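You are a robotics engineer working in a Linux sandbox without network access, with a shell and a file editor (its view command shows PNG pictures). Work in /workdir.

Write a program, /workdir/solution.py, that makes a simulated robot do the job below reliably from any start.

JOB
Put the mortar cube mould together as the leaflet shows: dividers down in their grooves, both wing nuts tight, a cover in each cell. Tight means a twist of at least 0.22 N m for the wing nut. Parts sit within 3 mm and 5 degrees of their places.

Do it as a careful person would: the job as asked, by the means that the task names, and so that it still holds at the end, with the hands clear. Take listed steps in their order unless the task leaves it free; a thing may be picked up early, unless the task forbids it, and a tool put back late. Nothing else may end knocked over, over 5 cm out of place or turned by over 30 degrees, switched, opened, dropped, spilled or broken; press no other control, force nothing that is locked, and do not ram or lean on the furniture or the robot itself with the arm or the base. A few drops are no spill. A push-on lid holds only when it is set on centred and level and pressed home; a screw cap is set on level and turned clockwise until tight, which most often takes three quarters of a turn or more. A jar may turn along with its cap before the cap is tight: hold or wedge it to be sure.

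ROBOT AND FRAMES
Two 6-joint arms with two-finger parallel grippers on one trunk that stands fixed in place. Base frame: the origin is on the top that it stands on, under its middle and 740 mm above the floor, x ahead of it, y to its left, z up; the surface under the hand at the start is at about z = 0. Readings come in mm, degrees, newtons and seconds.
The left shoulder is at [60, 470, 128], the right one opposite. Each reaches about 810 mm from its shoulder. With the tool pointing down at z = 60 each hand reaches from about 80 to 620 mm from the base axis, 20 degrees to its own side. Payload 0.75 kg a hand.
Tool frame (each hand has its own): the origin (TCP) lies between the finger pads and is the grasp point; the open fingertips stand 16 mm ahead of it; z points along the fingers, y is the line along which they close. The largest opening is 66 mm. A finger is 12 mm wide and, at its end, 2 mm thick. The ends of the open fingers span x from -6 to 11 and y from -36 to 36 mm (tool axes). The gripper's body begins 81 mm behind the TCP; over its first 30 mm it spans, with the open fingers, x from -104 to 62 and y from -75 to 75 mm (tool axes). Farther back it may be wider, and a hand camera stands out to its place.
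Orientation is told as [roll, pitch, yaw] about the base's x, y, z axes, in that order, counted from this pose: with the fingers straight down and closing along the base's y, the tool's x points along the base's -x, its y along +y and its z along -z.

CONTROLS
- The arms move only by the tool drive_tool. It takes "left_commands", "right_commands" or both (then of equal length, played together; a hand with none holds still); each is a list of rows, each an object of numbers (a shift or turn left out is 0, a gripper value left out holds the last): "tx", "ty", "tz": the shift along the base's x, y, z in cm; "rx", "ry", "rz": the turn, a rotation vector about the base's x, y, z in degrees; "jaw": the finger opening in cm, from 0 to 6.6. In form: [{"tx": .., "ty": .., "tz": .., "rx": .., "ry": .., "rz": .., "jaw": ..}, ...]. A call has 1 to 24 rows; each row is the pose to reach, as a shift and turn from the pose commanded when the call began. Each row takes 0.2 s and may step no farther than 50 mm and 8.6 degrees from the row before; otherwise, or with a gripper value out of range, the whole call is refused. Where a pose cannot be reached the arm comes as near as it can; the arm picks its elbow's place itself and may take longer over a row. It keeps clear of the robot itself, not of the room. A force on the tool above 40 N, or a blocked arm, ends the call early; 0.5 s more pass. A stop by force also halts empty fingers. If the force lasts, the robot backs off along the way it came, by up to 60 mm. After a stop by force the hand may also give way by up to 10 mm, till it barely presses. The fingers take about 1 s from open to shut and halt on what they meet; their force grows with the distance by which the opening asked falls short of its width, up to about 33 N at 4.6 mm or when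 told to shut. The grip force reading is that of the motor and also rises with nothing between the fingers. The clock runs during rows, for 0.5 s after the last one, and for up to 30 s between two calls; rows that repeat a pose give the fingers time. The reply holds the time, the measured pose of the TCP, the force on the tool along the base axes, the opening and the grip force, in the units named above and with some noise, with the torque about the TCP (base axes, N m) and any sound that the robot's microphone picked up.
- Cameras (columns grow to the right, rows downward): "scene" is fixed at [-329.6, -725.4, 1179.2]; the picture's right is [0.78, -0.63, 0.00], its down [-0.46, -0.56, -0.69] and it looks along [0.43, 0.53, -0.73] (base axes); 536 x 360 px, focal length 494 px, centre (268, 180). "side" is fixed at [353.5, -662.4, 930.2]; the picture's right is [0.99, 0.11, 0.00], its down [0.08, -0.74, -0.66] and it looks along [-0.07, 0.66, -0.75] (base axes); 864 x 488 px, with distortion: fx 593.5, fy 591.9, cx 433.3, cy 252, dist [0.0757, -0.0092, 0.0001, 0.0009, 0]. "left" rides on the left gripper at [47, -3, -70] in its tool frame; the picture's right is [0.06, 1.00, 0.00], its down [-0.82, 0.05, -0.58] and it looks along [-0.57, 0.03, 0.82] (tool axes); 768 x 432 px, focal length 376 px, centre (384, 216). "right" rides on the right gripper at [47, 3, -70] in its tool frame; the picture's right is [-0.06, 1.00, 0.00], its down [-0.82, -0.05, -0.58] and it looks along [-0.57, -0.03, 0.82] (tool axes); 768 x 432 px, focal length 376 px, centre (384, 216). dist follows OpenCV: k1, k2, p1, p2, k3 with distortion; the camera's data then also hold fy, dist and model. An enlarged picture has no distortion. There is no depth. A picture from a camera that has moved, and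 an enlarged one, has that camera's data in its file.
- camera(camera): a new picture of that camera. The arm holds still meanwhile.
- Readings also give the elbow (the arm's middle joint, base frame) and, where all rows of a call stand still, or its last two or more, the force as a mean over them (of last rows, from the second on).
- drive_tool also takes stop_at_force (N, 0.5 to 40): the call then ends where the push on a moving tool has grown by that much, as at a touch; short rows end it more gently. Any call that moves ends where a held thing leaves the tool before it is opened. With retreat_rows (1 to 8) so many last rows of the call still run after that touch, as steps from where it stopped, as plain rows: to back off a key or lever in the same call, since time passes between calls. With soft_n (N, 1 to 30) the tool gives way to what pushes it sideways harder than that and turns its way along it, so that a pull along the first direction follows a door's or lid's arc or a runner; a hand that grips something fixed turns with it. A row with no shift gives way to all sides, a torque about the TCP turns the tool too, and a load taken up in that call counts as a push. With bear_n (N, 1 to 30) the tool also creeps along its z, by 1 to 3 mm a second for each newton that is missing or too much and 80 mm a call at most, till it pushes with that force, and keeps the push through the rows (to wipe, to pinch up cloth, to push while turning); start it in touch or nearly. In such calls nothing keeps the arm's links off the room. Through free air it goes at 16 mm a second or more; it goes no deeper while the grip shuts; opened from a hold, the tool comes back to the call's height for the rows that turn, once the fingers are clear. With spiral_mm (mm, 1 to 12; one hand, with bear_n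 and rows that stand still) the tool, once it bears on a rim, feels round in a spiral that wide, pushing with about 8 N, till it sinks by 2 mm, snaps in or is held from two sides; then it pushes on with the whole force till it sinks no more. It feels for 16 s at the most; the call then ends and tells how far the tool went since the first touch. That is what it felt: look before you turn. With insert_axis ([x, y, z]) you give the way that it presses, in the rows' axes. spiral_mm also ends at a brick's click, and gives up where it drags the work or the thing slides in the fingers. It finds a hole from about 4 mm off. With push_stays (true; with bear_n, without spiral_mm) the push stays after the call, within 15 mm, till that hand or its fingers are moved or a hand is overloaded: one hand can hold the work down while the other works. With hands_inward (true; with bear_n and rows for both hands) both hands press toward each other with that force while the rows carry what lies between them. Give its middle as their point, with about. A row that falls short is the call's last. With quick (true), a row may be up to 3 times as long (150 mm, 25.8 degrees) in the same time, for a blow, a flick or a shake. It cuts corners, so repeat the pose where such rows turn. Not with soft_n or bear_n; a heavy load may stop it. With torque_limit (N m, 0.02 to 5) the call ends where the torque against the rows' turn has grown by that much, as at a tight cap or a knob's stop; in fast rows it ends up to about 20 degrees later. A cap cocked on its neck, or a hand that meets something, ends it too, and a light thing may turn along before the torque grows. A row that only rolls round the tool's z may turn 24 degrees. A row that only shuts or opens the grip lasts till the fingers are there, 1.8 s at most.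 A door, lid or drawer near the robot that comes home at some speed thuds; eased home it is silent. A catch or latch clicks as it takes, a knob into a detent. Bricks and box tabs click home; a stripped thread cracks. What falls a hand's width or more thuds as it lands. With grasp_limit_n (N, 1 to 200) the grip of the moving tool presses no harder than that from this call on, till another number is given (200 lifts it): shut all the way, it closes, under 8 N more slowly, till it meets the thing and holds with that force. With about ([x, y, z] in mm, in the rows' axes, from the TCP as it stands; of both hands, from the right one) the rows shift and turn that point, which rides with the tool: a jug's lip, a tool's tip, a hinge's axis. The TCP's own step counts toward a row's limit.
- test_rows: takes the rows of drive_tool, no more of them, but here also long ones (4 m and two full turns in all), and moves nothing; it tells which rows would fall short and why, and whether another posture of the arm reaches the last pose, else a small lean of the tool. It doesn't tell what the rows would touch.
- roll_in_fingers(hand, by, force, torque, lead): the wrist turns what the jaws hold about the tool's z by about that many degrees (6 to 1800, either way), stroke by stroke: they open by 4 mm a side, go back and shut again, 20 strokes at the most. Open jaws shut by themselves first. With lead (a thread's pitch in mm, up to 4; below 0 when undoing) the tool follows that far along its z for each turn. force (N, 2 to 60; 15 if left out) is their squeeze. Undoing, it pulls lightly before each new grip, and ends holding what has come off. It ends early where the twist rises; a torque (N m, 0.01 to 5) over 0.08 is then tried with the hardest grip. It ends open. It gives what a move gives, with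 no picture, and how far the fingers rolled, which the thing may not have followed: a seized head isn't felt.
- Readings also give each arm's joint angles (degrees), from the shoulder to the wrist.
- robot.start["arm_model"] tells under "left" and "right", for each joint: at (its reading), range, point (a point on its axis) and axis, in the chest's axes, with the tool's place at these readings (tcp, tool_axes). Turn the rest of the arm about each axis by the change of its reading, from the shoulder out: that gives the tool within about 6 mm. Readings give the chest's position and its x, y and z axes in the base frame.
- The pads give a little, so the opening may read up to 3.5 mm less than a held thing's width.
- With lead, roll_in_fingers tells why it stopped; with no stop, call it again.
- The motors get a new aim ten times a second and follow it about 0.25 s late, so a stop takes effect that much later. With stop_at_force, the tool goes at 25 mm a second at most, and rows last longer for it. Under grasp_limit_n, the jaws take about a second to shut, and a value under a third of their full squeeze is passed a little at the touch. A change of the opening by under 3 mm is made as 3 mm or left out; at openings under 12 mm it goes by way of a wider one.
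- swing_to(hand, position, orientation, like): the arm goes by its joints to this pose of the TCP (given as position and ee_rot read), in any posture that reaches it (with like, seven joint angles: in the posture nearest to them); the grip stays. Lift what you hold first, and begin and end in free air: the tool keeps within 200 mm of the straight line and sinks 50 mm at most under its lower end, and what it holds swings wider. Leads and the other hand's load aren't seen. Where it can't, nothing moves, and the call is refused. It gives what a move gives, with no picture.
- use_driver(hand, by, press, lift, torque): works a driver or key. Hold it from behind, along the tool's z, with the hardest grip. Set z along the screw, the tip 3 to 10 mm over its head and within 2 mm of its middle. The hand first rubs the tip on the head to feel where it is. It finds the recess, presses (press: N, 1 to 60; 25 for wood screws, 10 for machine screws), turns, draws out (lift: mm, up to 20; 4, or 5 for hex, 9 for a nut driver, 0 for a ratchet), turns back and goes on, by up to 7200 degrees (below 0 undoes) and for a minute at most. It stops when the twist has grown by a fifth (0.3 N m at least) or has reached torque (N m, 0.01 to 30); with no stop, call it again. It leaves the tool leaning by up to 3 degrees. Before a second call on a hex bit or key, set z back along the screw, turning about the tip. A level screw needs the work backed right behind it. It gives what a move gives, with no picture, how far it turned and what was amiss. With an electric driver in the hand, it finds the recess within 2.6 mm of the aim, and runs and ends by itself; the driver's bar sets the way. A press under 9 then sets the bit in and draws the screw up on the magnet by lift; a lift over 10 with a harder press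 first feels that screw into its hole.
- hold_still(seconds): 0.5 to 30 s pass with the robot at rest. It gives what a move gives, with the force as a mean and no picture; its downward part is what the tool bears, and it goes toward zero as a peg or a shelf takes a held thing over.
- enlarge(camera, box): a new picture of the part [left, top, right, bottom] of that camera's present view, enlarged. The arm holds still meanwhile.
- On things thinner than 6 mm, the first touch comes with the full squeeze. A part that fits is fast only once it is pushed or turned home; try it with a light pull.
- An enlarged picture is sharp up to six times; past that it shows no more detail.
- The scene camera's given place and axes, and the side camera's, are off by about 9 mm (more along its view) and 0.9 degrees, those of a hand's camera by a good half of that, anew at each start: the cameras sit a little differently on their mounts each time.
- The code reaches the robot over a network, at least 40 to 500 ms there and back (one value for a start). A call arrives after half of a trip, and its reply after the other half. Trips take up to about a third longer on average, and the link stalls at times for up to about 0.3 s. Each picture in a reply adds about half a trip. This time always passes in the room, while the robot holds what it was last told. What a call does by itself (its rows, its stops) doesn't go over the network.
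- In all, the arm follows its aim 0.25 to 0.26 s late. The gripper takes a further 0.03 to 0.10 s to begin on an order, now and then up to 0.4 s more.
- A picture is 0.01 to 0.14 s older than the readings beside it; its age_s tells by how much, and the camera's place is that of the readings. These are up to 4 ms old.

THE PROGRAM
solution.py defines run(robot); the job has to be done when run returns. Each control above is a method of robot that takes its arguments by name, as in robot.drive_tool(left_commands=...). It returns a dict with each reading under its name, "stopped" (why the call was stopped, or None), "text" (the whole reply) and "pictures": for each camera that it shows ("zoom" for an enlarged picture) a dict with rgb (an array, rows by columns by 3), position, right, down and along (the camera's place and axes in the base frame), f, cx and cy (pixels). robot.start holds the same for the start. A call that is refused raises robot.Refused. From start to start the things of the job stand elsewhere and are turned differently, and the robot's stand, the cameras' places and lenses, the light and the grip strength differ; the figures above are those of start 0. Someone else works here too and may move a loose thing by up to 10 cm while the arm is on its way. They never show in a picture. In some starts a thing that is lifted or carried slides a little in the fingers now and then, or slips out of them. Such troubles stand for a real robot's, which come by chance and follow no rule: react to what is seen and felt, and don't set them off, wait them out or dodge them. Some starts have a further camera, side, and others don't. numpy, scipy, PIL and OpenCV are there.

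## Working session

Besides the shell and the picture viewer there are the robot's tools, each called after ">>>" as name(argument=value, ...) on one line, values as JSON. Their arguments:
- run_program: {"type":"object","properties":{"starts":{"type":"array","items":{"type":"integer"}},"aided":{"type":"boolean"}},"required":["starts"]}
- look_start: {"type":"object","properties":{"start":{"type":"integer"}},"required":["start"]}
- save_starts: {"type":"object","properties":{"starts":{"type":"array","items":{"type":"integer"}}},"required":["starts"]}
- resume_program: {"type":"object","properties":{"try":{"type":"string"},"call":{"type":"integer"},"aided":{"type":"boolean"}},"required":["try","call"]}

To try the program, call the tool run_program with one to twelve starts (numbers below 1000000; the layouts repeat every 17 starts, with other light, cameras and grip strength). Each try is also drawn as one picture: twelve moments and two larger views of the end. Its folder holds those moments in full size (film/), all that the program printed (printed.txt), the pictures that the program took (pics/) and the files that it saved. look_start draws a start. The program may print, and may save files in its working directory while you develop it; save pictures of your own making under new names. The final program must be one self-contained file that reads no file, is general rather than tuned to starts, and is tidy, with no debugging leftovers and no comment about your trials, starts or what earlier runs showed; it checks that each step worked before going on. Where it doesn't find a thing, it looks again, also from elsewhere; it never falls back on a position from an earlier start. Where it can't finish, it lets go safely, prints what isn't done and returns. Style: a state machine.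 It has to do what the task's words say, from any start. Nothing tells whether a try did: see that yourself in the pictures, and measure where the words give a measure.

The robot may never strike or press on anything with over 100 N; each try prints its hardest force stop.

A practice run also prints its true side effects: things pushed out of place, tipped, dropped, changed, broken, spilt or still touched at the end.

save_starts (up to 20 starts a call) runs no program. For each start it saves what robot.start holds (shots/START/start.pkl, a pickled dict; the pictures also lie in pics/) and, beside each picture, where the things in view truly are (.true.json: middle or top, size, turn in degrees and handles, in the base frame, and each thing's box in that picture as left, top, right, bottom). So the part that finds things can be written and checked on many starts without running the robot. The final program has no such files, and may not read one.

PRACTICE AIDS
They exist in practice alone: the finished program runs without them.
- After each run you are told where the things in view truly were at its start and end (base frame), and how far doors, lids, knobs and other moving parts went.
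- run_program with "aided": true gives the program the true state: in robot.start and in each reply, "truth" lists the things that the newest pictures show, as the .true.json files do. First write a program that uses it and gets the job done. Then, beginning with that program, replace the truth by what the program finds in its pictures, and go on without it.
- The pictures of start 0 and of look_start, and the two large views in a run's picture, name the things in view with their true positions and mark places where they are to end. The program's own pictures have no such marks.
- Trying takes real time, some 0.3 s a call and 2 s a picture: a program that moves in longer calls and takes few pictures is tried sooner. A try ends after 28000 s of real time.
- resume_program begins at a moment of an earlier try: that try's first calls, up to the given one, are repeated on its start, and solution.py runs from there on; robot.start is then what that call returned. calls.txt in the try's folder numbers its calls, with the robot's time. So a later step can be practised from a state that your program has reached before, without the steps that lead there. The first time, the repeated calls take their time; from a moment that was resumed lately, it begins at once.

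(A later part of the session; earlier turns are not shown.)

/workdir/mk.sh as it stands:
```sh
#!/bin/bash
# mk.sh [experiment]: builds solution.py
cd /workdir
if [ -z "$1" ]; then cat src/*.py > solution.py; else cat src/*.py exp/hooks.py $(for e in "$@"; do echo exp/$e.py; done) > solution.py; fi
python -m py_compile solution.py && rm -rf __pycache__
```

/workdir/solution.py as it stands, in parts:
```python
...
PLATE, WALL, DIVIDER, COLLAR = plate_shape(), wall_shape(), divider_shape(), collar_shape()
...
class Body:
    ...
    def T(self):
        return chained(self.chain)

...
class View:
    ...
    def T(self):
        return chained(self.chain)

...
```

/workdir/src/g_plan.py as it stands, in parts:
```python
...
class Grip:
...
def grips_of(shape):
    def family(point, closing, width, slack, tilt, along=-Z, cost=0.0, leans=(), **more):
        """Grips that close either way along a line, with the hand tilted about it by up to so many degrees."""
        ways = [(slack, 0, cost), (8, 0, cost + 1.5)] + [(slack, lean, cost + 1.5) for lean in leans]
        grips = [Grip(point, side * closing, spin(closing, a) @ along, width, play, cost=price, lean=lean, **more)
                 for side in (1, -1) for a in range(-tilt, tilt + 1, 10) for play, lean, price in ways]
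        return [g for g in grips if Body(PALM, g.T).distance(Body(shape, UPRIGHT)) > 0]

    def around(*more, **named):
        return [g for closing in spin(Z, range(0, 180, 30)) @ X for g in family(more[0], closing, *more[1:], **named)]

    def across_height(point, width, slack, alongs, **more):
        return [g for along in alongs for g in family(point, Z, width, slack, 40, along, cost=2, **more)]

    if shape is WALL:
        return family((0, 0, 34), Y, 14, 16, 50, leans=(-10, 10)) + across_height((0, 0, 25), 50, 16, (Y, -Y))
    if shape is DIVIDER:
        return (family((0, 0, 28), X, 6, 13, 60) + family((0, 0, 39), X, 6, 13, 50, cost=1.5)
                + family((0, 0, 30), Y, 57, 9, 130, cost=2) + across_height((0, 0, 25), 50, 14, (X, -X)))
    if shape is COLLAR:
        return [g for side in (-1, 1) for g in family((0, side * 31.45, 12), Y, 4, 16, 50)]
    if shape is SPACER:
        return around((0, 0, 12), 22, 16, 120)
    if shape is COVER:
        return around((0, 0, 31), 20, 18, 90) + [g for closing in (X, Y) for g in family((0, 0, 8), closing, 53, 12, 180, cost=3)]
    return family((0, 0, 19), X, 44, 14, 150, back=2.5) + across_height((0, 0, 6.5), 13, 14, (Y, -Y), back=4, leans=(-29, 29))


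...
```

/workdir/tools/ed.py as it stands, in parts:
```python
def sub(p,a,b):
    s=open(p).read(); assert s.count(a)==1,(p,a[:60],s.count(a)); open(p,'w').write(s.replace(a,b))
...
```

>>> look_start(start=14)

```text
time_s: 0.0
left_position: [321.4, 349.6, 250.0]
left_ee_rot: [0.2, 0.4, -0.1]
left_force: [-0.3, -0.3, 0.2]
left_torque: [-0.05, -0.05, -0.03]
left_finger_gap: 65.9
left_gripper_force: 0.2
left_joint angles: [24.7, -13.1, 0.0, 100.1, 0.0, 93.6, 24.5]
left_elbow: [51.0, 474.0, 434.0]
right_position: [395.5, -469.7, 204.3]
right_ee_rot: [0.0, 0.7, -0.1]
right_force: [-0.5, 0.3, 0.0]
right_torque: [0.03, 0.0, 0.01]
right_finger_gap: 65.9
right_gripper_force: 0.0
right_joint angles: [0.1, -3.8, 0.0, 99.1, 0.0, 85.5, 0.1]
right_elbow: [99.0, -469.9, 431.0]
chest position: [-0.1, -0.1, 128.0]
chest axes: [[1.0, 0.0, 0.0], [0.0, 1.0, 0.0], [0.0, 0.0, 1.0]]
pictures: runs/043_start14/pics/000_scene.png, runs/043_start14/pics/000_right.png, runs/043_start14/pics/000_left.png, runs/043_start14/pics/000_side.png
```

```bash
cd /workdir/tools; python - <<'E'
from ed import *
sub('../src/g_plan.py','''                + family((0, 0, 30), Y, 57, 9, 130, cost=2) + across_height((0, 0, 25), 50, 14, (X, -X)))''','''                + family((0, 0, 30), Y, 57, 9, 130, cost=2) + family((0, 0, 41), Y, 57, 9, 40, cost=2.5)
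                + across_height((0, 0, 25), 50, 14, (X, -X)))''')
E
cd ..; ./mk.sh dbg; cd tools; OMP_NUM_THREADS=1 python t20.py 14; cat ed.py; cat sum.py
```

```text
14 wal l c3.0 t30/30 q56/68 | div l c3.6 t0/0 q113/81 E14 | div l c6.3 t20/20 q117/91 E22 | spa r c4.6 t30/30 q88/73 | win l c4.4 t40/50 q113/89 | win r c5.0 t30/60 q120/102 | Wl t27 q87 span246 | Wl t7 q73 span300
def sub(p,a,b):
    s=open(p).read(); assert s.count(a)==1,(p,a[:60],s.count(a)); open(p,'w').write(s.replace(a,b))
def between(p,a,b,new):
    s=open(p).read(); i=s.index(a); j=s.index(b,i) if b else len(s); open(p,'w').write(s[:i]+new+s[j:])
import sys,glob,re
for d in sorted(glob.glob('/workdir/runs/%s*'%sys.argv[1])):
    L=open(d+'/log.txt').read().split('\n'); print('==',d.split('/')[-1],int(d.split('start')[-1])%17,L[-2][:90])
    c=0; lows=[]
    for l in L[:-2]:
        if '** a ' in l: c+=1
        elif re.search(r'\*\*|LOST|heard|Traceback|-> SPOT|lower False|discover.*\[\(.*\] missing \[\] $',l): print('  [%d]'%c,re.sub(r'\s+',' ',l.replace('; the commanded pose is now the measured one','').replace('the readings are from after the stop',''))[:150])
```

>>> run_program(starts=[102,103,105,106,107,109,111,116])

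```text
start 102: the program crashed; ended at 162 s after 91 calls; force stops 0; side effects: none; picture: runs/044_start102/film.png
truly, at the start (base frame, mm): mould plate middle [352.0, 115.0, 49.0], turned -90.0 degrees; mould wall middle [521.0, 466.0, 25.0], turned -107.0 degrees; mould wall middle [478.0, 70.0, 25.0], turned 98.0 degrees; divider middle [217.0, 392.0, 31.0], turned -107.0 degrees; divider middle [206.0, 357.0, 31.0], turned -107.0 degrees; divider middle [196.0, 323.0, 31.0], turned -107.0 degrees; divider middle [186.0, 288.0, 31.0], turned -107.0 degrees; filling collar middle [284.0, -204.0, 10.0], turned -9.0 degrees; spacer middle [266.0, -26.0, 10.0], turned 116.0 degrees; spacer middle [472.0, -130.0, 10.0], turned -40.0 degrees; cell cover middle [217.0, 177.0, 20.0], turned -115.0 degrees; cell cover middle [298.0, 357.0, 20.0], turned 1.0 degrees; cell cover middle [387.0, 325.0, 20.0], turned 111.0 degrees; wing nut middle [151.0, 59.0, 9.0], turned -149.0 degrees; wing nut middle [416.0, -89.0, 9.0], turned -52.0 degrees; pier brick middle [438.0, -359.0, 17.0], turned 93.0 degrees
truly, at the end (base frame, mm): mould plate middle [352.0, 115.0, 49.0], turned -90.0 degrees; mould wall middle [521.0, 466.0, 25.0], turned -107.0 degrees; mould wall middle [478.0, 70.0, 25.0], turned 98.0 degrees; divider middle [217.0, 392.0, 31.0], turned -107.0 degrees; divider middle [206.0, 357.0, 31.0], turned -107.0 degrees; divider middle [196.0, 323.0, 31.0], turned -107.0 degrees; divider middle [186.0, 288.0, 31.0], turned -107.0 degrees; filling collar middle [284.0, -204.0, 10.0], turned -9.0 degrees; spacer middle [266.0, -26.0, 10.0], turned 116.0 degrees; spacer middle [472.0, -130.0, 10.0], turned -40.0 degrees; cell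 cover middle [217.0, 177.0, 20.0], turned -115.0 degrees; cell cover middle [298.0, 357.0, 20.0], turned 1.0 degrees; cell cover middle [387.0, 325.0, 20.0], turned 111.0 degrees; wing nut middle [151.0, 59.0, 9.0], turned -149.0 degrees; wing nut middle [416.0, -89.0, 9.0], turned -52.0 degrees; keystone middle [474.0, -780.0, 36.0], turned -95.0 degrees
Traceback (most recent call last):
  File "solution.py", line 2463, in run
    if not RESUME: return Job(robot).run()
                          ~~~~~~~~~~~~~~^^
  File "solution.py", line 1954, in run
    state = getattr(self, state.name.lower())()
  File "solution.py", line 2448, in f
    return old(self)
  File "solution.py", line 2073, in reach
    view = bench.look(move.arm, move.part, move.part.doubt(1.5, 1.5), scene=move.part.pose.sigma.all())
  File "solution.py", line 2381, in look
    view=_look(self,arm,part,doubt,scene); f=NOW['fit']; fits=NOW['fits']; pickle.dump(NOW['truth'],open('looks/%04d.tru'%n0,'wb'))
  File "solution.py", line 1465, in look
    guesses = [(0, 0 * Z)] + [(1, 180 * Z)] * (part is not None and part.shape is WALL and not part.on and part.T[2, 2] > 0.9)
                             ~~~~~~~~~~~~~~~^~~~~~~~~~~~~~~~~~~~~~~~~~~~~~~~~~~~~~~~~~~~~~~~~~~~~~~~~~~~~~~~~~~~~~~~~~~~~~~~~~
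TypeError: can't multiply sequence by non-int of type 'numpy.bool'

start 103: the program crashed; ended at 148 s after 88 calls; force stops 0; side effects: none; picture: runs/044_start103/film.png
truly, at the start (base frame, mm): mould plate middle [369.0, 120.0, 49.0], turned -86.0 degrees; mould wall middle [531.0, 373.0, 25.0], turned 4.0 degrees; mould wall middle [511.0, -5.0, 25.0], turned 92.0 degrees; divider middle [370.0, 424.0, 31.0], turned -101.0 degrees; divider middle [363.0, 389.0, 31.0], turned -101.0 degrees; divider middle [356.0, 354.0, 31.0], turned -101.0 degrees; divider middle [349.0, 318.0, 31.0], turned -101.0 degrees; filling collar middle [392.0, -194.0, 10.0], turned 3.0 degrees; spacer middle [376.0, -92.0, 10.0], turned 32.0 degrees; spacer middle [268.0, -266.0, 10.0], turned -82.0 degrees; cell cover middle [359.0, 523.0, 20.0], turned 94.0 degrees; cell cover middle [209.0, 281.0, 20.0], turned 94.0 degrees; cell cover middle [467.0, 533.0, 20.0], turned 17.0 degrees; wing nut middle [254.0, -29.0, 9.0], turned 92.0 degrees; wing nut middle [252.0, 167.0, 9.0], turned 74.0 degrees; pier brick middle [438.0, -359.0, 17.0], turned 93.0 degrees
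truly, at the end (base frame, mm): mould plate middle [369.0, 120.0, 49.0], turned -86.0 degrees; mould wall middle [531.0, 373.0, 25.0], turned 4.0 degrees; mould wall middle [511.0, -5.0, 25.0], turned 92.0 degrees; divider middle [370.0, 424.0, 31.0], turned -101.0 degrees; divider middle [363.0, 389.0, 31.0], turned -101.0 degrees; divider middle [356.0, 354.0, 31.0], turned -101.0 degrees; divider middle [349.0, 318.0, 31.0], turned -101.0 degrees; filling collar middle [392.0, -194.0, 10.0], turned 3.0 degrees; spacer middle [376.0, -92.0, 10.0], turned 32.0 degrees; spacer middle [268.0, -266.0, 10.0], turned -82.0 degrees; cell cover middle [359.0, 523.0, 20.0], turned 94.0 degrees; cell cover middle [209.0, 281.0, 20.0], turned 94.0 degrees; cell cover middle [467.0, 533.0, 20.0], turned 17.0 degrees; wing nut middle [254.0, -29.0, 9.0], turned 92.0 degrees; wing nut middle [252.0, 167.0, 9.0], turned 74.0 degrees; keystone middle [474.0, -780.0, 36.0], turned -95.0 degrees
Traceback (most recent call last):
  File "solution.py", line 2463, in run
    if not RESUME: return Job(robot).run()
                          ~~~~~~~~~~~~~~^^
  File "solution.py", line 1954, in run
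    state = getattr(self, state.name.lower())()
  File "solution.py", line 2448, in f
    return old(self)
  File "solution.py", line 2073, in reach
    view = bench.look(move.arm, move.part, move.part.doubt(1.5, 1.5), scene=move.part.pose.sigma.all())
  File "solution.py", line 2381, in look
    view=_look(self,arm,part,doubt,scene); f=NOW['fit']; fits=NOW['fits']; pickle.dump(NOW['truth'],open('looks/%04d.tru'%n0,'wb'))
  File "solution.py", line 1465, in look
    guesses = [(0, 0 * Z)] + [(1, 180 * Z)] * (part is not None and part.shape is WALL and not part.on and part.T[2, 2] > 0.9)
                             ~~~~~~~~~~~~~~~^~~~~~~~~~~~~~~~~~~~~~~~~~~~~~~~~~~~~~~~~~~~~~~~~~~~~~~~~~~~~~~~~~~~~~~~~~~~~~~~~~
TypeError: can't multiply sequence by non-int of type 'numpy.bool'

start 105: the program crashed; ended at 152 s after 88 calls; force stops 0; side effects: none; picture: runs/044_start105/film.png
truly, at the start (base frame, mm): mould plate middle [321.0, 56.0, 49.0], turned -87.0 degrees; mould wall middle [447.0, 219.0, 25.0], turned 100.0 degrees; mould wall middle [465.0, -202.0, 25.0], turned 105.0 degrees; divider middle [291.0, 356.0, 31.0], turned -79.0 degrees; divider middle [298.0, 321.0, 31.0], turned -79.0 degrees; divider middle [305.0, 286.0, 31.0], turned -79.0 degrees; divider middle [311.0, 250.0, 31.0], turned -79.0 degrees; filling collar middle [239.0, -283.0, 10.0], turned 12.0 degrees; spacer middle [116.0, -14.0, 10.0], turned -102.0 degrees; spacer middle [448.0, 9.0, 10.0], turned 2.0 degrees; cell cover middle [113.0, 163.0, 20.0], turned 116.0 degrees; cell cover middle [430.0, 436.0, 20.0], turned -6.0 degrees; cell cover middle [574.0, 367.0, 20.0], turned 48.0 degrees; wing nut middle [466.0, 61.0, 9.0], turned 47.0 degrees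; wing nut middle [451.0, -51.0, 9.0], turned -85.0 degrees; pier brick middle [438.0, -409.0, 17.0], turned 93.0 degrees
truly, at the end (base frame, mm): mould plate middle [321.0, 56.0, 49.0], turned -87.0 degrees; mould wall middle [447.0, 219.0, 25.0], turned 100.0 degrees; mould wall middle [465.0, -202.0, 25.0], turned 105.0 degrees; divider middle [291.0, 356.0, 31.0], turned -79.0 degrees; divider middle [298.0, 321.0, 31.0], turned -79.0 degrees; divider middle [305.0, 286.0, 31.0], turned -79.0 degrees; divider middle [311.0, 250.0, 31.0], turned -79.0 degrees; filling collar middle [239.0, -283.0, 10.0], turned 12.0 degrees; spacer middle [116.0, -14.0, 10.0], turned -102.0 degrees; spacer middle [448.0, 9.0, 10.0], turned 2.0 degrees; cell cover middle [113.0, 163.0, 20.0], turned 116.0 degrees; cell cover middle [430.0, 436.0, 20.0], turned -6.0 degrees; cell cover middle [574.0, 367.0, 20.0], turned 48.0 degrees; wing nut middle [466.0, 61.0, 9.0], turned 47.0 degrees; wing nut middle [451.0, -51.0, 9.0], turned -85.0 degrees; keystone middle [474.0, -830.0, 36.0], turned -95.0 degrees
Traceback (most recent call last):
  File "solution.py", line 2463, in run
    if not RESUME: return Job(robot).run()
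                          ~~~~~~~~~~~~~~^^
  File "solution.py", line 1954, in run
    state = getattr(self, state.name.lower())()
  File "solution.py", line 2448, in f
    return old(self)
  File "solution.py", line 2073, in reach
    view = bench.look(move.arm, move.part, move.part.doubt(1.5, 1.5), scene=move.part.pose.sigma.all())
  File "solution.py", line 2381, in look
    view=_look(self,arm,part,doubt,scene); f=NOW['fit']; fits=NOW['fits']; pickle.dump(NOW['truth'],open('looks/%04d.tru'%n0,'wb'))
  File "solution.py", line 1465, in look
    guesses = [(0, 0 * Z)] + [(1, 180 * Z)] * (part is not None and part.shape is WALL and not part.on and part.T[2, 2] > 0.9)
                             ~~~~~~~~~~~~~~~^~~~~~~~~~~~~~~~~~~~~~~~~~~~~~~~~~~~~~~~~~~~~~~~~~~~~~~~~~~~~~~~~~~~~~~~~~~~~~~~~~
TypeError: can't multiply sequence by non-int of type 'numpy.bool'

start 106: the program crashed; ended at 160 s after 90 calls; force stops 0; side effects: none; picture: runs/044_start106/film.png
truly, at the start (base frame, mm): mould plate middle [352.0, 124.0, 49.0], turned -94.0 degrees; mould wall middle [457.0, 232.0, 25.0], turned 96.0 degrees; mould wall middle [477.0, -16.0, 25.0], turned 78.0 degrees; divider middle [285.0, 439.0, 31.0], turned -107.0 degrees; divider middle [274.0, 404.0, 31.0], turned -107.0 degrees; divider middle [264.0, 370.0, 31.0], turned -107.0 degrees; divider middle [253.0, 336.0, 31.0], turned -107.0 degrees; filling collar middle [407.0, -195.0, 10.0], turned 9.0 degrees; spacer middle [225.0, 178.0, 10.0], turned 157.0 degrees; spacer middle [132.0, -141.0, 10.0], turned 23.0 degrees; cell cover middle [589.0, 396.0, 20.0], turned 163.0 degrees; cell cover middle [85.0, 191.0, 20.0], turned 125.0 degrees; cell cover middle [464.0, 473.0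, 20.0], turned -90.0 degrees; wing nut middle [336.0, -78.0, 9.0], turned -112.0 degrees; wing nut middle [205.0, -16.0, 9.0], turned 116.0 degrees; pier brick middle [438.0, -359.0, 17.0], turned 93.0 degrees
truly, at the end (base frame, mm): mould plate middle [352.0, 124.0, 49.0], turned -94.0 degrees; mould wall middle [457.0, 232.0, 25.0], turned 96.0 degrees; mould wall middle [477.0, -16.0, 25.0], turned 78.0 degrees; divider middle [285.0, 439.0, 31.0], turned -107.0 degrees; divider middle [274.0, 404.0, 31.0], turned -107.0 degrees; divider middle [264.0, 370.0, 31.0], turned -107.0 degrees; divider middle [253.0, 336.0, 31.0], turned -107.0 degrees; filling collar middle [407.0, -195.0, 10.0], turned 9.0 degrees; spacer middle [225.0, 178.0, 10.0], turned 157.0 degrees; spacer middle [132.0, -141.0, 10.0], turned 23.0 degrees; cell cover middle [589.0, 396.0, 20.0], turned 163.0 degrees; cell cover middle [85.0, 191.0, 20.0], turned 125.0 degrees; cell cover middle [464.0, 473.0, 20.0], turned -90.0 degrees; wing nut middle [336.0, -78.0, 9.0], turned -112.0 degrees; wing nut middle [205.0, -16.0, 9.0], turned 116.0 degrees; keystone middle [474.0, -780.0, 36.0], turned -95.0 degrees
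Traceback (most recent call last):
  File "solution.py", line 2463, in run
    if not RESUME: return Job(robot).run()
                          ~~~~~~~~~~~~~~^^
  File "solution.py", line 1954, in run
    state = getattr(self, state.name.lower())()
  File "solution.py", line 2448, in f
    return old(self)
  File "solution.py", line 2073, in reach
    view = bench.look(move.arm, move.part, move.part.doubt(1.5, 1.5), scene=move.part.pose.sigma.all())
  File "solution.py", line 2381, in look
    view=_look(self,arm,part,doubt,scene); f=NOW['fit']; fits=NOW['fits']; pickle.dump(NOW['truth'],open('looks/%04d.tru'%n0,'wb'))
  File "solution.py", line 1465, in look
    guesses = [(0, 0 * Z)] + [(1, 180 * Z)] * (part is not None and part.shape is WALL and not part.on and part.T[2, 2] > 0.9)
                             ~~~~~~~~~~~~~~~^~~~~~~~~~~~~~~~~~~~~~~~~~~~~~~~~~~~~~~~~~~~~~~~~~~~~~~~~~~~~~~~~~~~~~~~~~~~~~~~~~
TypeError: can't multiply sequence by non-int of type 'numpy.bool'

start 107: the program crashed; ended at 159 s after 93 calls; force stops 0; side effects: none; picture: runs/044_start107/film.png
truly, at the start (base frame, mm): mould plate middle [350.0, 113.0, 49.0], turned -88.0 degrees; mould wall middle [476.0, 132.0, 25.0], turned 74.0 degrees; mould wall middle [189.0, 149.0, 25.0], turned 98.0 degrees; divider middle [269.0, 404.0, 31.0], turned -94.0 degrees; divider middle [266.0, 368.0, 31.0], turned -94.0 degrees; divider middle [264.0, 332.0, 31.0], turned -94.0 degrees; divider middle [261.0, 297.0, 31.0], turned -94.0 degrees; filling collar middle [377.0, -190.0, 10.0], turned 0.0 degrees; spacer middle [65.0, 225.0, 10.0], turned 165.0 degrees; spacer middle [256.0, -289.0, 10.0], turned -63.0 degrees; cell cover middle [365.0, 359.0, 20.0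], turned 50.0 degrees; cell cover middle [333.0, 531.0, 20.0], turned 25.0 degrees; cell cover middle [492.0, 368.0, 20.0], turned 143.0 degrees; wing nut middle [111.0, 33.0, 9.0], turned -1.0 degrees; wing nut middle [180.0, -32.0, 9.0], turned -66.0 degrees; pier brick middle [438.0, -359.0, 17.0], turned 93.0 degrees
truly, at the end (base frame, mm): mould plate middle [350.0, 113.0, 49.0], turned -88.0 degrees; mould wall middle [476.0, 132.0, 25.0], turned 74.0 degrees; mould wall middle [189.0, 149.0, 25.0], turned 98.0 degrees; divider middle [269.0, 404.0, 31.0], turned -94.0 degrees; divider middle [266.0, 368.0, 31.0], turned -94.0 degrees; divider middle [264.0, 332.0, 31.0], turned -94.0 degrees; divider middle [261.0, 297.0, 31.0], turned -94.0 degrees; filling collar middle [377.0, -190.0, 10.0], turned 0.0 degrees; spacer middle [65.0, 225.0, 10.0], turned 165.0 degrees; spacer middle [256.0, -289.0, 10.0], turned -63.0 degrees; cell cover middle [365.0, 359.0, 20.0], turned 50.0 degrees; cell cover middle [333.0, 531.0, 20.0], turned 25.0 degrees; cell cover middle [492.0, 368.0, 20.0], turned 143.0 degrees; wing nut middle [111.0, 33.0, 9.0], turned -1.0 degrees; wing nut middle [180.0, -32.0, 9.0], turned -66.0 degrees; keystone middle [474.0, -780.0, 36.0], turned -95.0 degrees
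Traceback (most recent call last):
  File "solution.py", line 2463, in run
    if not RESUME: return Job(robot).run()
                          ~~~~~~~~~~~~~~^^
  File "solution.py", line 1954, in run
    state = getattr(self, state.name.lower())()
  File "solution.py", line 2448, in f
    return old(self)
  File "solution.py", line 2073, in reach
    view = bench.look(move.arm, move.part, move.part.doubt(1.5, 1.5), scene=move.part.pose.sigma.all())
  File "solution.py", line 2381, in look
    view=_look(self,arm,part,doubt,scene); f=NOW['fit']; fits=NOW['fits']; pickle.dump(NOW['truth'],open('looks/%04d.tru'%n0,'wb'))
  File "solution.py", line 1465, in look
    guesses = [(0, 0 * Z)] + [(1, 180 * Z)] * (part is not None and part.shape is WALL and not part.on and part.T[2, 2] > 0.9)
                             ~~~~~~~~~~~~~~~^~~~~~~~~~~~~~~~~~~~~~~~~~~~~~~~~~~~~~~~~~~~~~~~~~~~~~~~~~~~~~~~~~~~~~~~~~~~~~~~~~
TypeError: can't multiply sequence by non-int of type 'numpy.bool'

start 109: the program crashed; ended at 160 s after 88 calls; force stops 0; side effects: none; picture: runs/044_start109/film.png
truly, at the start (base frame, mm): mould plate middle [349.0, 77.0, 49.0], turned -91.0 degrees; mould wall middle [482.0, 240.0, 25.0], turned -84.0 degrees; mould wall middle [436.0, 21.0, 25.0], turned 92.0 degrees; divider middle [297.0, 420.0, 31.0], turned -68.0 degrees; divider middle [310.0, 387.0, 31.0], turned -68.0 degrees; divider middle [324.0, 354.0, 31.0], turned -68.0 degrees; divider middle [337.0, 320.0, 31.0], turned -68.0 degrees; filling collar middle [341.0, -190.0, 10.0], turned 4.0 degrees; spacer middle [258.0, 12.0, 10.0], turned -58.0 degrees; spacer middle [279.0, -287.0, 10.0], turned 119.0 degrees; cell cover middle [451.0, 507.0, 20.0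], turned 124.0 degrees; cell cover middle [420.0, 329.0, 20.0], turned 88.0 degrees; cell cover middle [220.0, 224.0, 20.0], turned 136.0 degrees; wing nut middle [478.0, -38.0, 9.0], turned -87.0 degrees; wing nut middle [194.0, 35.0, 9.0], turned -4.0 degrees; pier brick middle [438.0, -359.0, 17.0], turned 93.0 degrees
truly, at the end (base frame, mm): mould plate middle [349.0, 77.0, 49.0], turned -91.0 degrees; mould wall middle [482.0, 240.0, 25.0], turned -84.0 degrees; mould wall middle [436.0, 21.0, 25.0], turned 92.0 degrees; divider middle [297.0, 420.0, 31.0], turned -68.0 degrees; divider middle [310.0, 387.0, 31.0], turned -68.0 degrees; divider middle [324.0, 354.0, 31.0], turned -68.0 degrees; divider middle [337.0, 320.0, 31.0], turned -68.0 degrees; filling collar middle [341.0, -190.0, 10.0], turned 4.0 degrees; spacer middle [258.0, 12.0, 10.0], turned -58.0 degrees; spacer middle [279.0, -287.0, 10.0], turned 119.0 degrees; cell cover middle [451.0, 507.0, 20.0], turned 124.0 degrees; cell cover middle [420.0, 329.0, 20.0], turned 88.0 degrees; cell cover middle [220.0, 224.0, 20.0], turned 136.0 degrees; wing nut middle [478.0, -38.0, 9.0], turned -87.0 degrees; wing nut middle [194.0, 35.0, 9.0], turned -4.0 degrees; keystone middle [474.0, -780.0, 36.0], turned -95.0 degrees
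Traceback (most recent call last):
  File "solution.py", line 2463, in run
    if not RESUME: return Job(robot).run()
                          ~~~~~~~~~~~~~~^^
  File "solution.py", line 1954, in run
    state = getattr(self, state.name.lower())()
  File "solution.py", line 2448, in f
    return old(self)
  File "solution.py", line 2073, in reach
    view = bench.look(move.arm, move.part, move.part.doubt(1.5, 1.5), scene=move.part.pose.sigma.all())
  File "solution.py", line 2381, in look
    view=_look(self,arm,part,doubt,scene); f=NOW['fit']; fits=NOW['fits']; pickle.dump(NOW['truth'],open('looks/%04d.tru'%n0,'wb'))
  File "solution.py", line 1465, in look
    guesses = [(0, 0 * Z)] + [(1, 180 * Z)] * (part is not None and part.shape is WALL and not part.on and part.T[2, 2] > 0.9)
                             ~~~~~~~~~~~~~~~^~~~~~~~~~~~~~~~~~~~~~~~~~~~~~~~~~~~~~~~~~~~~~~~~~~~~~~~~~~~~~~~~~~~~~~~~~~~~~~~~~
TypeError: can't multiply sequence by non-int of type 'numpy.bool'

start 111: the program crashed; ended at 146 s after 88 calls; force stops 0; side effects: none; picture: runs/044_start111/film.png
truly, at the start (base frame, mm): mould plate middle [358.0, 43.0, 49.0], turned -91.0 degrees; mould wall middle [390.0, 430.0, 25.0], turned -107.0 degrees; mould wall middle [476.0, -33.0, 25.0], turned 72.0 degrees; divider middle [284.0, 482.0, 31.0], turned -88.0 degrees; divider middle [285.0, 446.0, 31.0], turned -88.0 degrees; divider middle [287.0, 410.0, 31.0], turned -88.0 degrees; divider middle [288.0, 374.0, 31.0], turned -88.0 degrees; filling collar middle [335.0, -202.0, 10.0], turned 0.0 degrees; spacer middle [257.0, 35.0, 10.0], turned -97.0 degrees; spacer middle [156.0, -131.0, 10.0], turned 86.0 degrees; cell cover middle [148.0, 191.0, 20.0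], turned -121.0 degrees; cell cover middle [62.0, 270.0, 20.0], turned 79.0 degrees; cell cover middle [315.0, 265.0, 20.0], turned -35.0 degrees; wing nut middle [234.0, -89.0, 9.0], turned -16.0 degrees; wing nut middle [423.0, -280.0, 9.0], turned -31.0 degrees; pier brick middle [438.0, -359.0, 17.0], turned 93.0 degrees
truly, at the end (base frame, mm): mould plate middle [358.0, 43.0, 49.0], turned -91.0 degrees; mould wall middle [390.0, 430.0, 25.0], turned -107.0 degrees; mould wall middle [476.0, -33.0, 25.0], turned 72.0 degrees; divider middle [284.0, 482.0, 31.0], turned -88.0 degrees; divider middle [285.0, 446.0, 31.0], turned -88.0 degrees; divider middle [287.0, 410.0, 31.0], turned -88.0 degrees; divider middle [288.0, 374.0, 31.0], turned -88.0 degrees; filling collar middle [335.0, -202.0, 10.0], turned 0.0 degrees; spacer middle [257.0, 35.0, 10.0], turned -97.0 degrees; spacer middle [156.0, -131.0, 10.0], turned 86.0 degrees; cell cover middle [148.0, 191.0, 20.0], turned -121.0 degrees; cell cover middle [62.0, 270.0, 20.0], turned 79.0 degrees; cell cover middle [315.0, 265.0, 20.0], turned -35.0 degrees; wing nut middle [234.0, -89.0, 9.0], turned -16.0 degrees; wing nut middle [423.0, -280.0, 9.0], turned -31.0 degrees; slotted block middle [286.0, 428.0, 8.0], turned -88.0 degrees
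Traceback (most recent call last):
  File "solution.py", line 2463, in run
    if not RESUME: return Job(robot).run()
                          ~~~~~~~~~~~~~~^^
  File "solution.py", line 1954, in run
    state = getattr(self, state.name.lower())()
  File "solution.py", line 2448, in f
    return old(self)
  File "solution.py", line 2073, in reach
    view = bench.look(move.arm, move.part, move.part.doubt(1.5, 1.5), scene=move.part.pose.sigma.all())
  File "solution.py", line 2381, in look
    view=_look(self,arm,part,doubt,scene); f=NOW['fit']; fits=NOW['fits']; pickle.dump(NOW['truth'],open('looks/%04d.tru'%n0,'wb'))
  File "solution.py", line 1465, in look
    guesses = [(0, 0 * Z)] + [(1, 180 * Z)] * (part is not None and part.shape is WALL and not part.on and part.T[2, 2] > 0.9)
                             ~~~~~~~~~~~~~~~^~~~~~~~~~~~~~~~~~~~~~~~~~~~~~~~~~~~~~~~~~~~~~~~~~~~~~~~~~~~~~~~~~~~~~~~~~~~~~~~~~
TypeError: can't multiply sequence by non-int of type 'numpy.bool'

start 116: the program crashed; ended at 123 s after 77 calls; force stops 0; side effects: none; picture: runs/044_start116/film.png
truly, at the start (base frame, mm): mould plate middle [213.0, 44.0, 49.0], turned 1.0 degrees; mould wall middle [447.0, 239.0, 25.0], turned -95.0 degrees; mould wall middle [468.0, -4.0, 25.0], turned -90.0 degrees; divider middle [344.0, 286.0, 31.0], turned -112.0 degrees; divider middle [331.0, 252.0, 31.0], turned -112.0 degrees; divider middle [317.0, 219.0, 31.0], turned -112.0 degrees; divider middle [304.0, 186.0, 31.0], turned -112.0 degrees; filling collar middle [289.0, -236.0, 10.0], turned 11.0 degrees; spacer middle [144.0, 202.0, 10.0], turned 150.0 degrees; spacer middle [397.0, -35.0, 10.0], turned 90.0 degrees; cell cover middle [243.0, 447.0, 20.0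], turned -150.0 degrees; cell cover middle [416.0, 573.0, 20.0], turned -38.0 degrees; cell cover middle [419.0, 414.0, 20.0], turned -128.0 degrees; wing nut middle [225.0, -53.0, 9.0], turned -2.0 degrees; wing nut middle [493.0, 221.0, 9.0], turned -94.0 degrees; pier brick middle [438.0, -359.0, 17.0], turned 93.0 degrees
truly, at the end (base frame, mm): mould plate middle [213.0, 44.0, 49.0], turned 1.0 degrees; mould wall middle [447.0, 239.0, 25.0], turned -95.0 degrees; mould wall middle [468.0, -4.0, 25.0], turned -90.0 degrees; divider middle [344.0, 286.0, 31.0], turned -112.0 degrees; divider middle [331.0, 252.0, 31.0], turned -112.0 degrees; divider middle [317.0, 219.0, 31.0], turned -112.0 degrees; divider middle [304.0, 186.0, 31.0], turned -112.0 degrees; filling collar middle [289.0, -236.0, 10.0], turned 11.0 degrees; spacer middle [144.0, 202.0, 10.0], turned 150.0 degrees; spacer middle [397.0, -35.0, 10.0], turned 90.0 degrees; cell cover middle [243.0, 447.0, 20.0], turned -150.0 degrees; cell cover middle [416.0, 573.0, 20.0], turned -38.0 degrees; cell cover middle [419.0, 414.0, 20.0], turned -128.0 degrees; wing nut middle [225.0, -53.0, 9.0], turned -2.0 degrees; wing nut middle [493.0, 221.0, 9.0], turned -94.0 degrees; slotted block middle [324.0, 236.0, 8.0], turned -112.0 degrees
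Traceback (most recent call last):
  File "solution.py", line 2463, in run
    if not RESUME: return Job(robot).run()
                          ~~~~~~~~~~~~~~^^
  File "solution.py", line 1954, in run
    state = getattr(self, state.name.lower())()
  File "solution.py", line 2448, in f
    return old(self)
  File "solution.py", line 2073, in reach
    view = bench.look(move.arm, move.part, move.part.doubt(1.5, 1.5), scene=move.part.pose.sigma.all())
  File "solution.py", line 2381, in look
    view=_look(self,arm,part,doubt,scene); f=NOW['fit']; fits=NOW['fits']; pickle.dump(NOW['truth'],open('looks/%04d.tru'%n0,'wb'))
  File "solution.py", line 1465, in look
    guesses = [(0, 0 * Z)] + [(1, 180 * Z)] * (part is not None and part.shape is WALL and not part.on and part.T[2, 2] > 0.9)
                             ~~~~~~~~~~~~~~~^~~~~~~~~~~~~~~~~~~~~~~~~~~~~~~~~~~~~~~~~~~~~~~~~~~~~~~~~~~~~~~~~~~~~~~~~~~~~~~~~~
TypeError: can't multiply sequence by non-int of type 'numpy.bool'
```

```bash
cd /workdir/tools; python - <<'E'
from ed import *
sub('../src/e_bench.py','''        guesses = [(0, 0 * Z)] + [(1, 180 * Z)] * (part is not None and part.shape is WALL and not part.on and part.T[2, 2] > 0.9)
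''','''        guesses = [(0, 0 * Z)] + [(1, 180 * Z)] * bool(part and part.shape is WALL and not part.on and part.T[2, 2] > 0.9)
''')
E
cd ..; ./mk.sh dbg; python -m pyflakes solution.py 2>&1 | head
```

```text
python3.13: No module named pyflakes
```

>>> run_program(starts=[102])

```text
start 102: the program ran to its end; ended at 2046 s after 1079 calls; force stops 0; side effects: none; picture: runs/045_start102/film.png
truly, at the start (base frame, mm): mould plate middle [352.0, 115.0, 49.0], turned -90.0 degrees; mould wall middle [521.0, 466.0, 25.0], turned -107.0 degrees; mould wall middle [478.0, 70.0, 25.0], turned 98.0 degrees; divider middle [217.0, 392.0, 31.0], turned -107.0 degrees; divider middle [206.0, 357.0, 31.0], turned -107.0 degrees; divider middle [196.0, 323.0, 31.0], turned -107.0 degrees; divider middle [186.0, 288.0, 31.0], turned -107.0 degrees; filling collar middle [284.0, -204.0, 10.0], turned -9.0 degrees; spacer middle [266.0, -26.0, 10.0], turned 116.0 degrees; spacer middle [472.0, -130.0, 10.0], turned -40.0 degrees; cell cover middle [217.0, 177.0, 20.0], turned -115.0 degrees; cell cover middle [298.0, 357.0, 20.0], turned 1.0 degrees; cell cover middle [387.0, 325.0, 20.0], turned 111.0 degrees; wing nut middle [151.0, 59.0, 9.0], turned -149.0 degrees; wing nut middle [416.0, -89.0, 9.0], turned -52.0 degrees; pier brick middle [438.0, -359.0, 17.0], turned 93.0 degrees
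truly, at the end (base frame, mm): mould plate middle [352.0, 115.0, 49.0], turned -90.0 degrees; mould wall middle [320.0, 115.0, 39.0], turned 90.0 degrees; mould wall middle [384.0, 115.0, 39.0], turned -90.0 degrees; divider middle [352.0, 199.0, 39.0], turned 90.0 degrees; divider middle [351.0, 31.0, 39.0], turned 90.0 degrees; divider middle [351.0, 87.0, 39.0], turned 90.0 degrees; divider middle [353.0, 142.0, 39.0], turned 90.0 degrees; filling collar middle [352.0, 115.0, 74.0], turned 90.0 degrees; spacer middle [352.0, 241.0, 80.0], turned 87.0 degrees; spacer middle [352.0, -12.0, 80.0], turned -9.0 degrees; cell cover middle [351.0, 59.0, 78.0], turned -90.0 degrees; cell cover middle [353.0, 170.0, 78.0], turned -90.0 degrees; cell cover middle [353.0, 115.0, 78.0], turned -90.0 degrees; wing nut middle [352.0, 241.0, 102.0], turned 138.0 degrees; wing nut middle [352.0, -11.0, 102.0], turned 53.0 degrees; keystone middle [474.0, -780.0, 36.0], turned -95.0 degrees
225 grasp: the fingers do not get round the wall
2045 The mould is together.
```

```bash
cd /workdir; python tools/sum.py 045 | cut -c1-170; grep -n -B8 -A12 "do not get round" runs/045_start102/log.txt | cut -c1-220
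```

```text
== 045_start102 0 1079 2045.7 ** The mould is together.
  [1]  133 225.3 ** grasp: the fingers do not get round the wall
  [10]  565 929.8 plan wing nut left at [148 49 9] -> SPOT [184 20 9] tilt 21/5 q3 104/84 cost 15.0 early 0 20.4s
  [10]  576 947.2 plan wing nut left at [148 51 32] -> SPOT [184 20 9] tilt 20/5 q3 102/84 cost 12.0 early 0 20.4s
  [16] 1046 1979.1 lower False [-1.8 -1.3 1.9 1.4 7.0 -0.0] F [-3.3 5.7 11.1]
42- 117  198.4 RELEASE
43- 122  204.5   look#27 x1 l hand [-0.2 0.2 0.0 0.1 0.0 -0.1] sup [0.80 5998.38] 1.0s | wall [0.5 -0.5 -0.8 -0.7 -0.2 0.2] sup [0.91 717.31 0.90] gap 29.7 
44- 122  204.5   takes True [ 0.5 -0.5 -0.8 -0.7 -0.2  0.2]
45- 122  204.5 ** a wall is in place
46- 124  204.5   plan wall left at [470 67 0] -> seat [374 117 14] tilt 10/10 q3 54/70 cost 1.6 early 0 0.0s
47- 124  204.5 REACH
48- 127  214.5   look#28 x2 l hand [-0.2 -1.0 -0.0 -0.4 0.2 0.0] sup [0.81 751.42] 0.5s | wall [-0.7 -1.0 0.0 0.0 0.0 -0.1] sup [0.85 341.28 0.65] gap 29.7 
49- 127  214.5 GRASP
50: 133  225.3 ** grasp: the fingers do not get round the wall
51- 133  225.3 RECOVER
52- 138  230.1   plan wall left at [471 66 0] -> seat [374 117 14] tilt 20/20 q3 64/62 cost 1.9 early 0 0.0s
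53- 138  230.1 REACH
54- 142  241.9   look#29 x2 l hand [0.3 -0.1 -0.9 -0.2 0.3 0.1] sup [0.83 746.10] 0.5s | wall [1.0 -0.0 0.0 0.0 0.0 -0.0] sup [0.85 291.02 0.64] gap 29.7 
55- 142  241.9 GRASP
56- 151  257.6 CARRY
57- 153  257.6   look#31 x2 l hand [-0.5 -0.8 1.0 -0.1 0.1 -0.1] sup [0.87 2887.48] 1.0s | wall [6.9 0.3 -2.1 -0.7 -0.1 0.4] sup [0.92 823.84 0.84] gap 13.6 
58- 154  257.6   plan wall left at [472 71 29] -> seat [374 117 14] tilt 21/20 q3 64/66 cost 0.9 early 0 0.0s
59- 159  270.8   look#33 x1 l hand [-0.6 0.2 0.0 0.3 0.0 -0.0] sup [0.83 4873.71] 0.8s | wall [0.7 -0.4 -1.0 1.1 0.3 -0.6] sup [0.88 1043.89 0.87] gap 13.6 
60- 159  270.8 INSERT
61- 160  273.2      slide [0.8 -2.7 2.4] dq [0.46 0.67 -0.65 -0.61 0.75 1.10] err [-0.11 0.01 -0.60 -0.03 -0.02 -0.32] F [-15 20 -7] 
62- 161  274.5      slide [0.3 -0.8 -0.2] dq [0.11 0.16 0.98 0.02 -0.52 0.21] err [0.01 -0.07 0.09 -0.12 -0.34 0.28] F [2 -5 2] 
```

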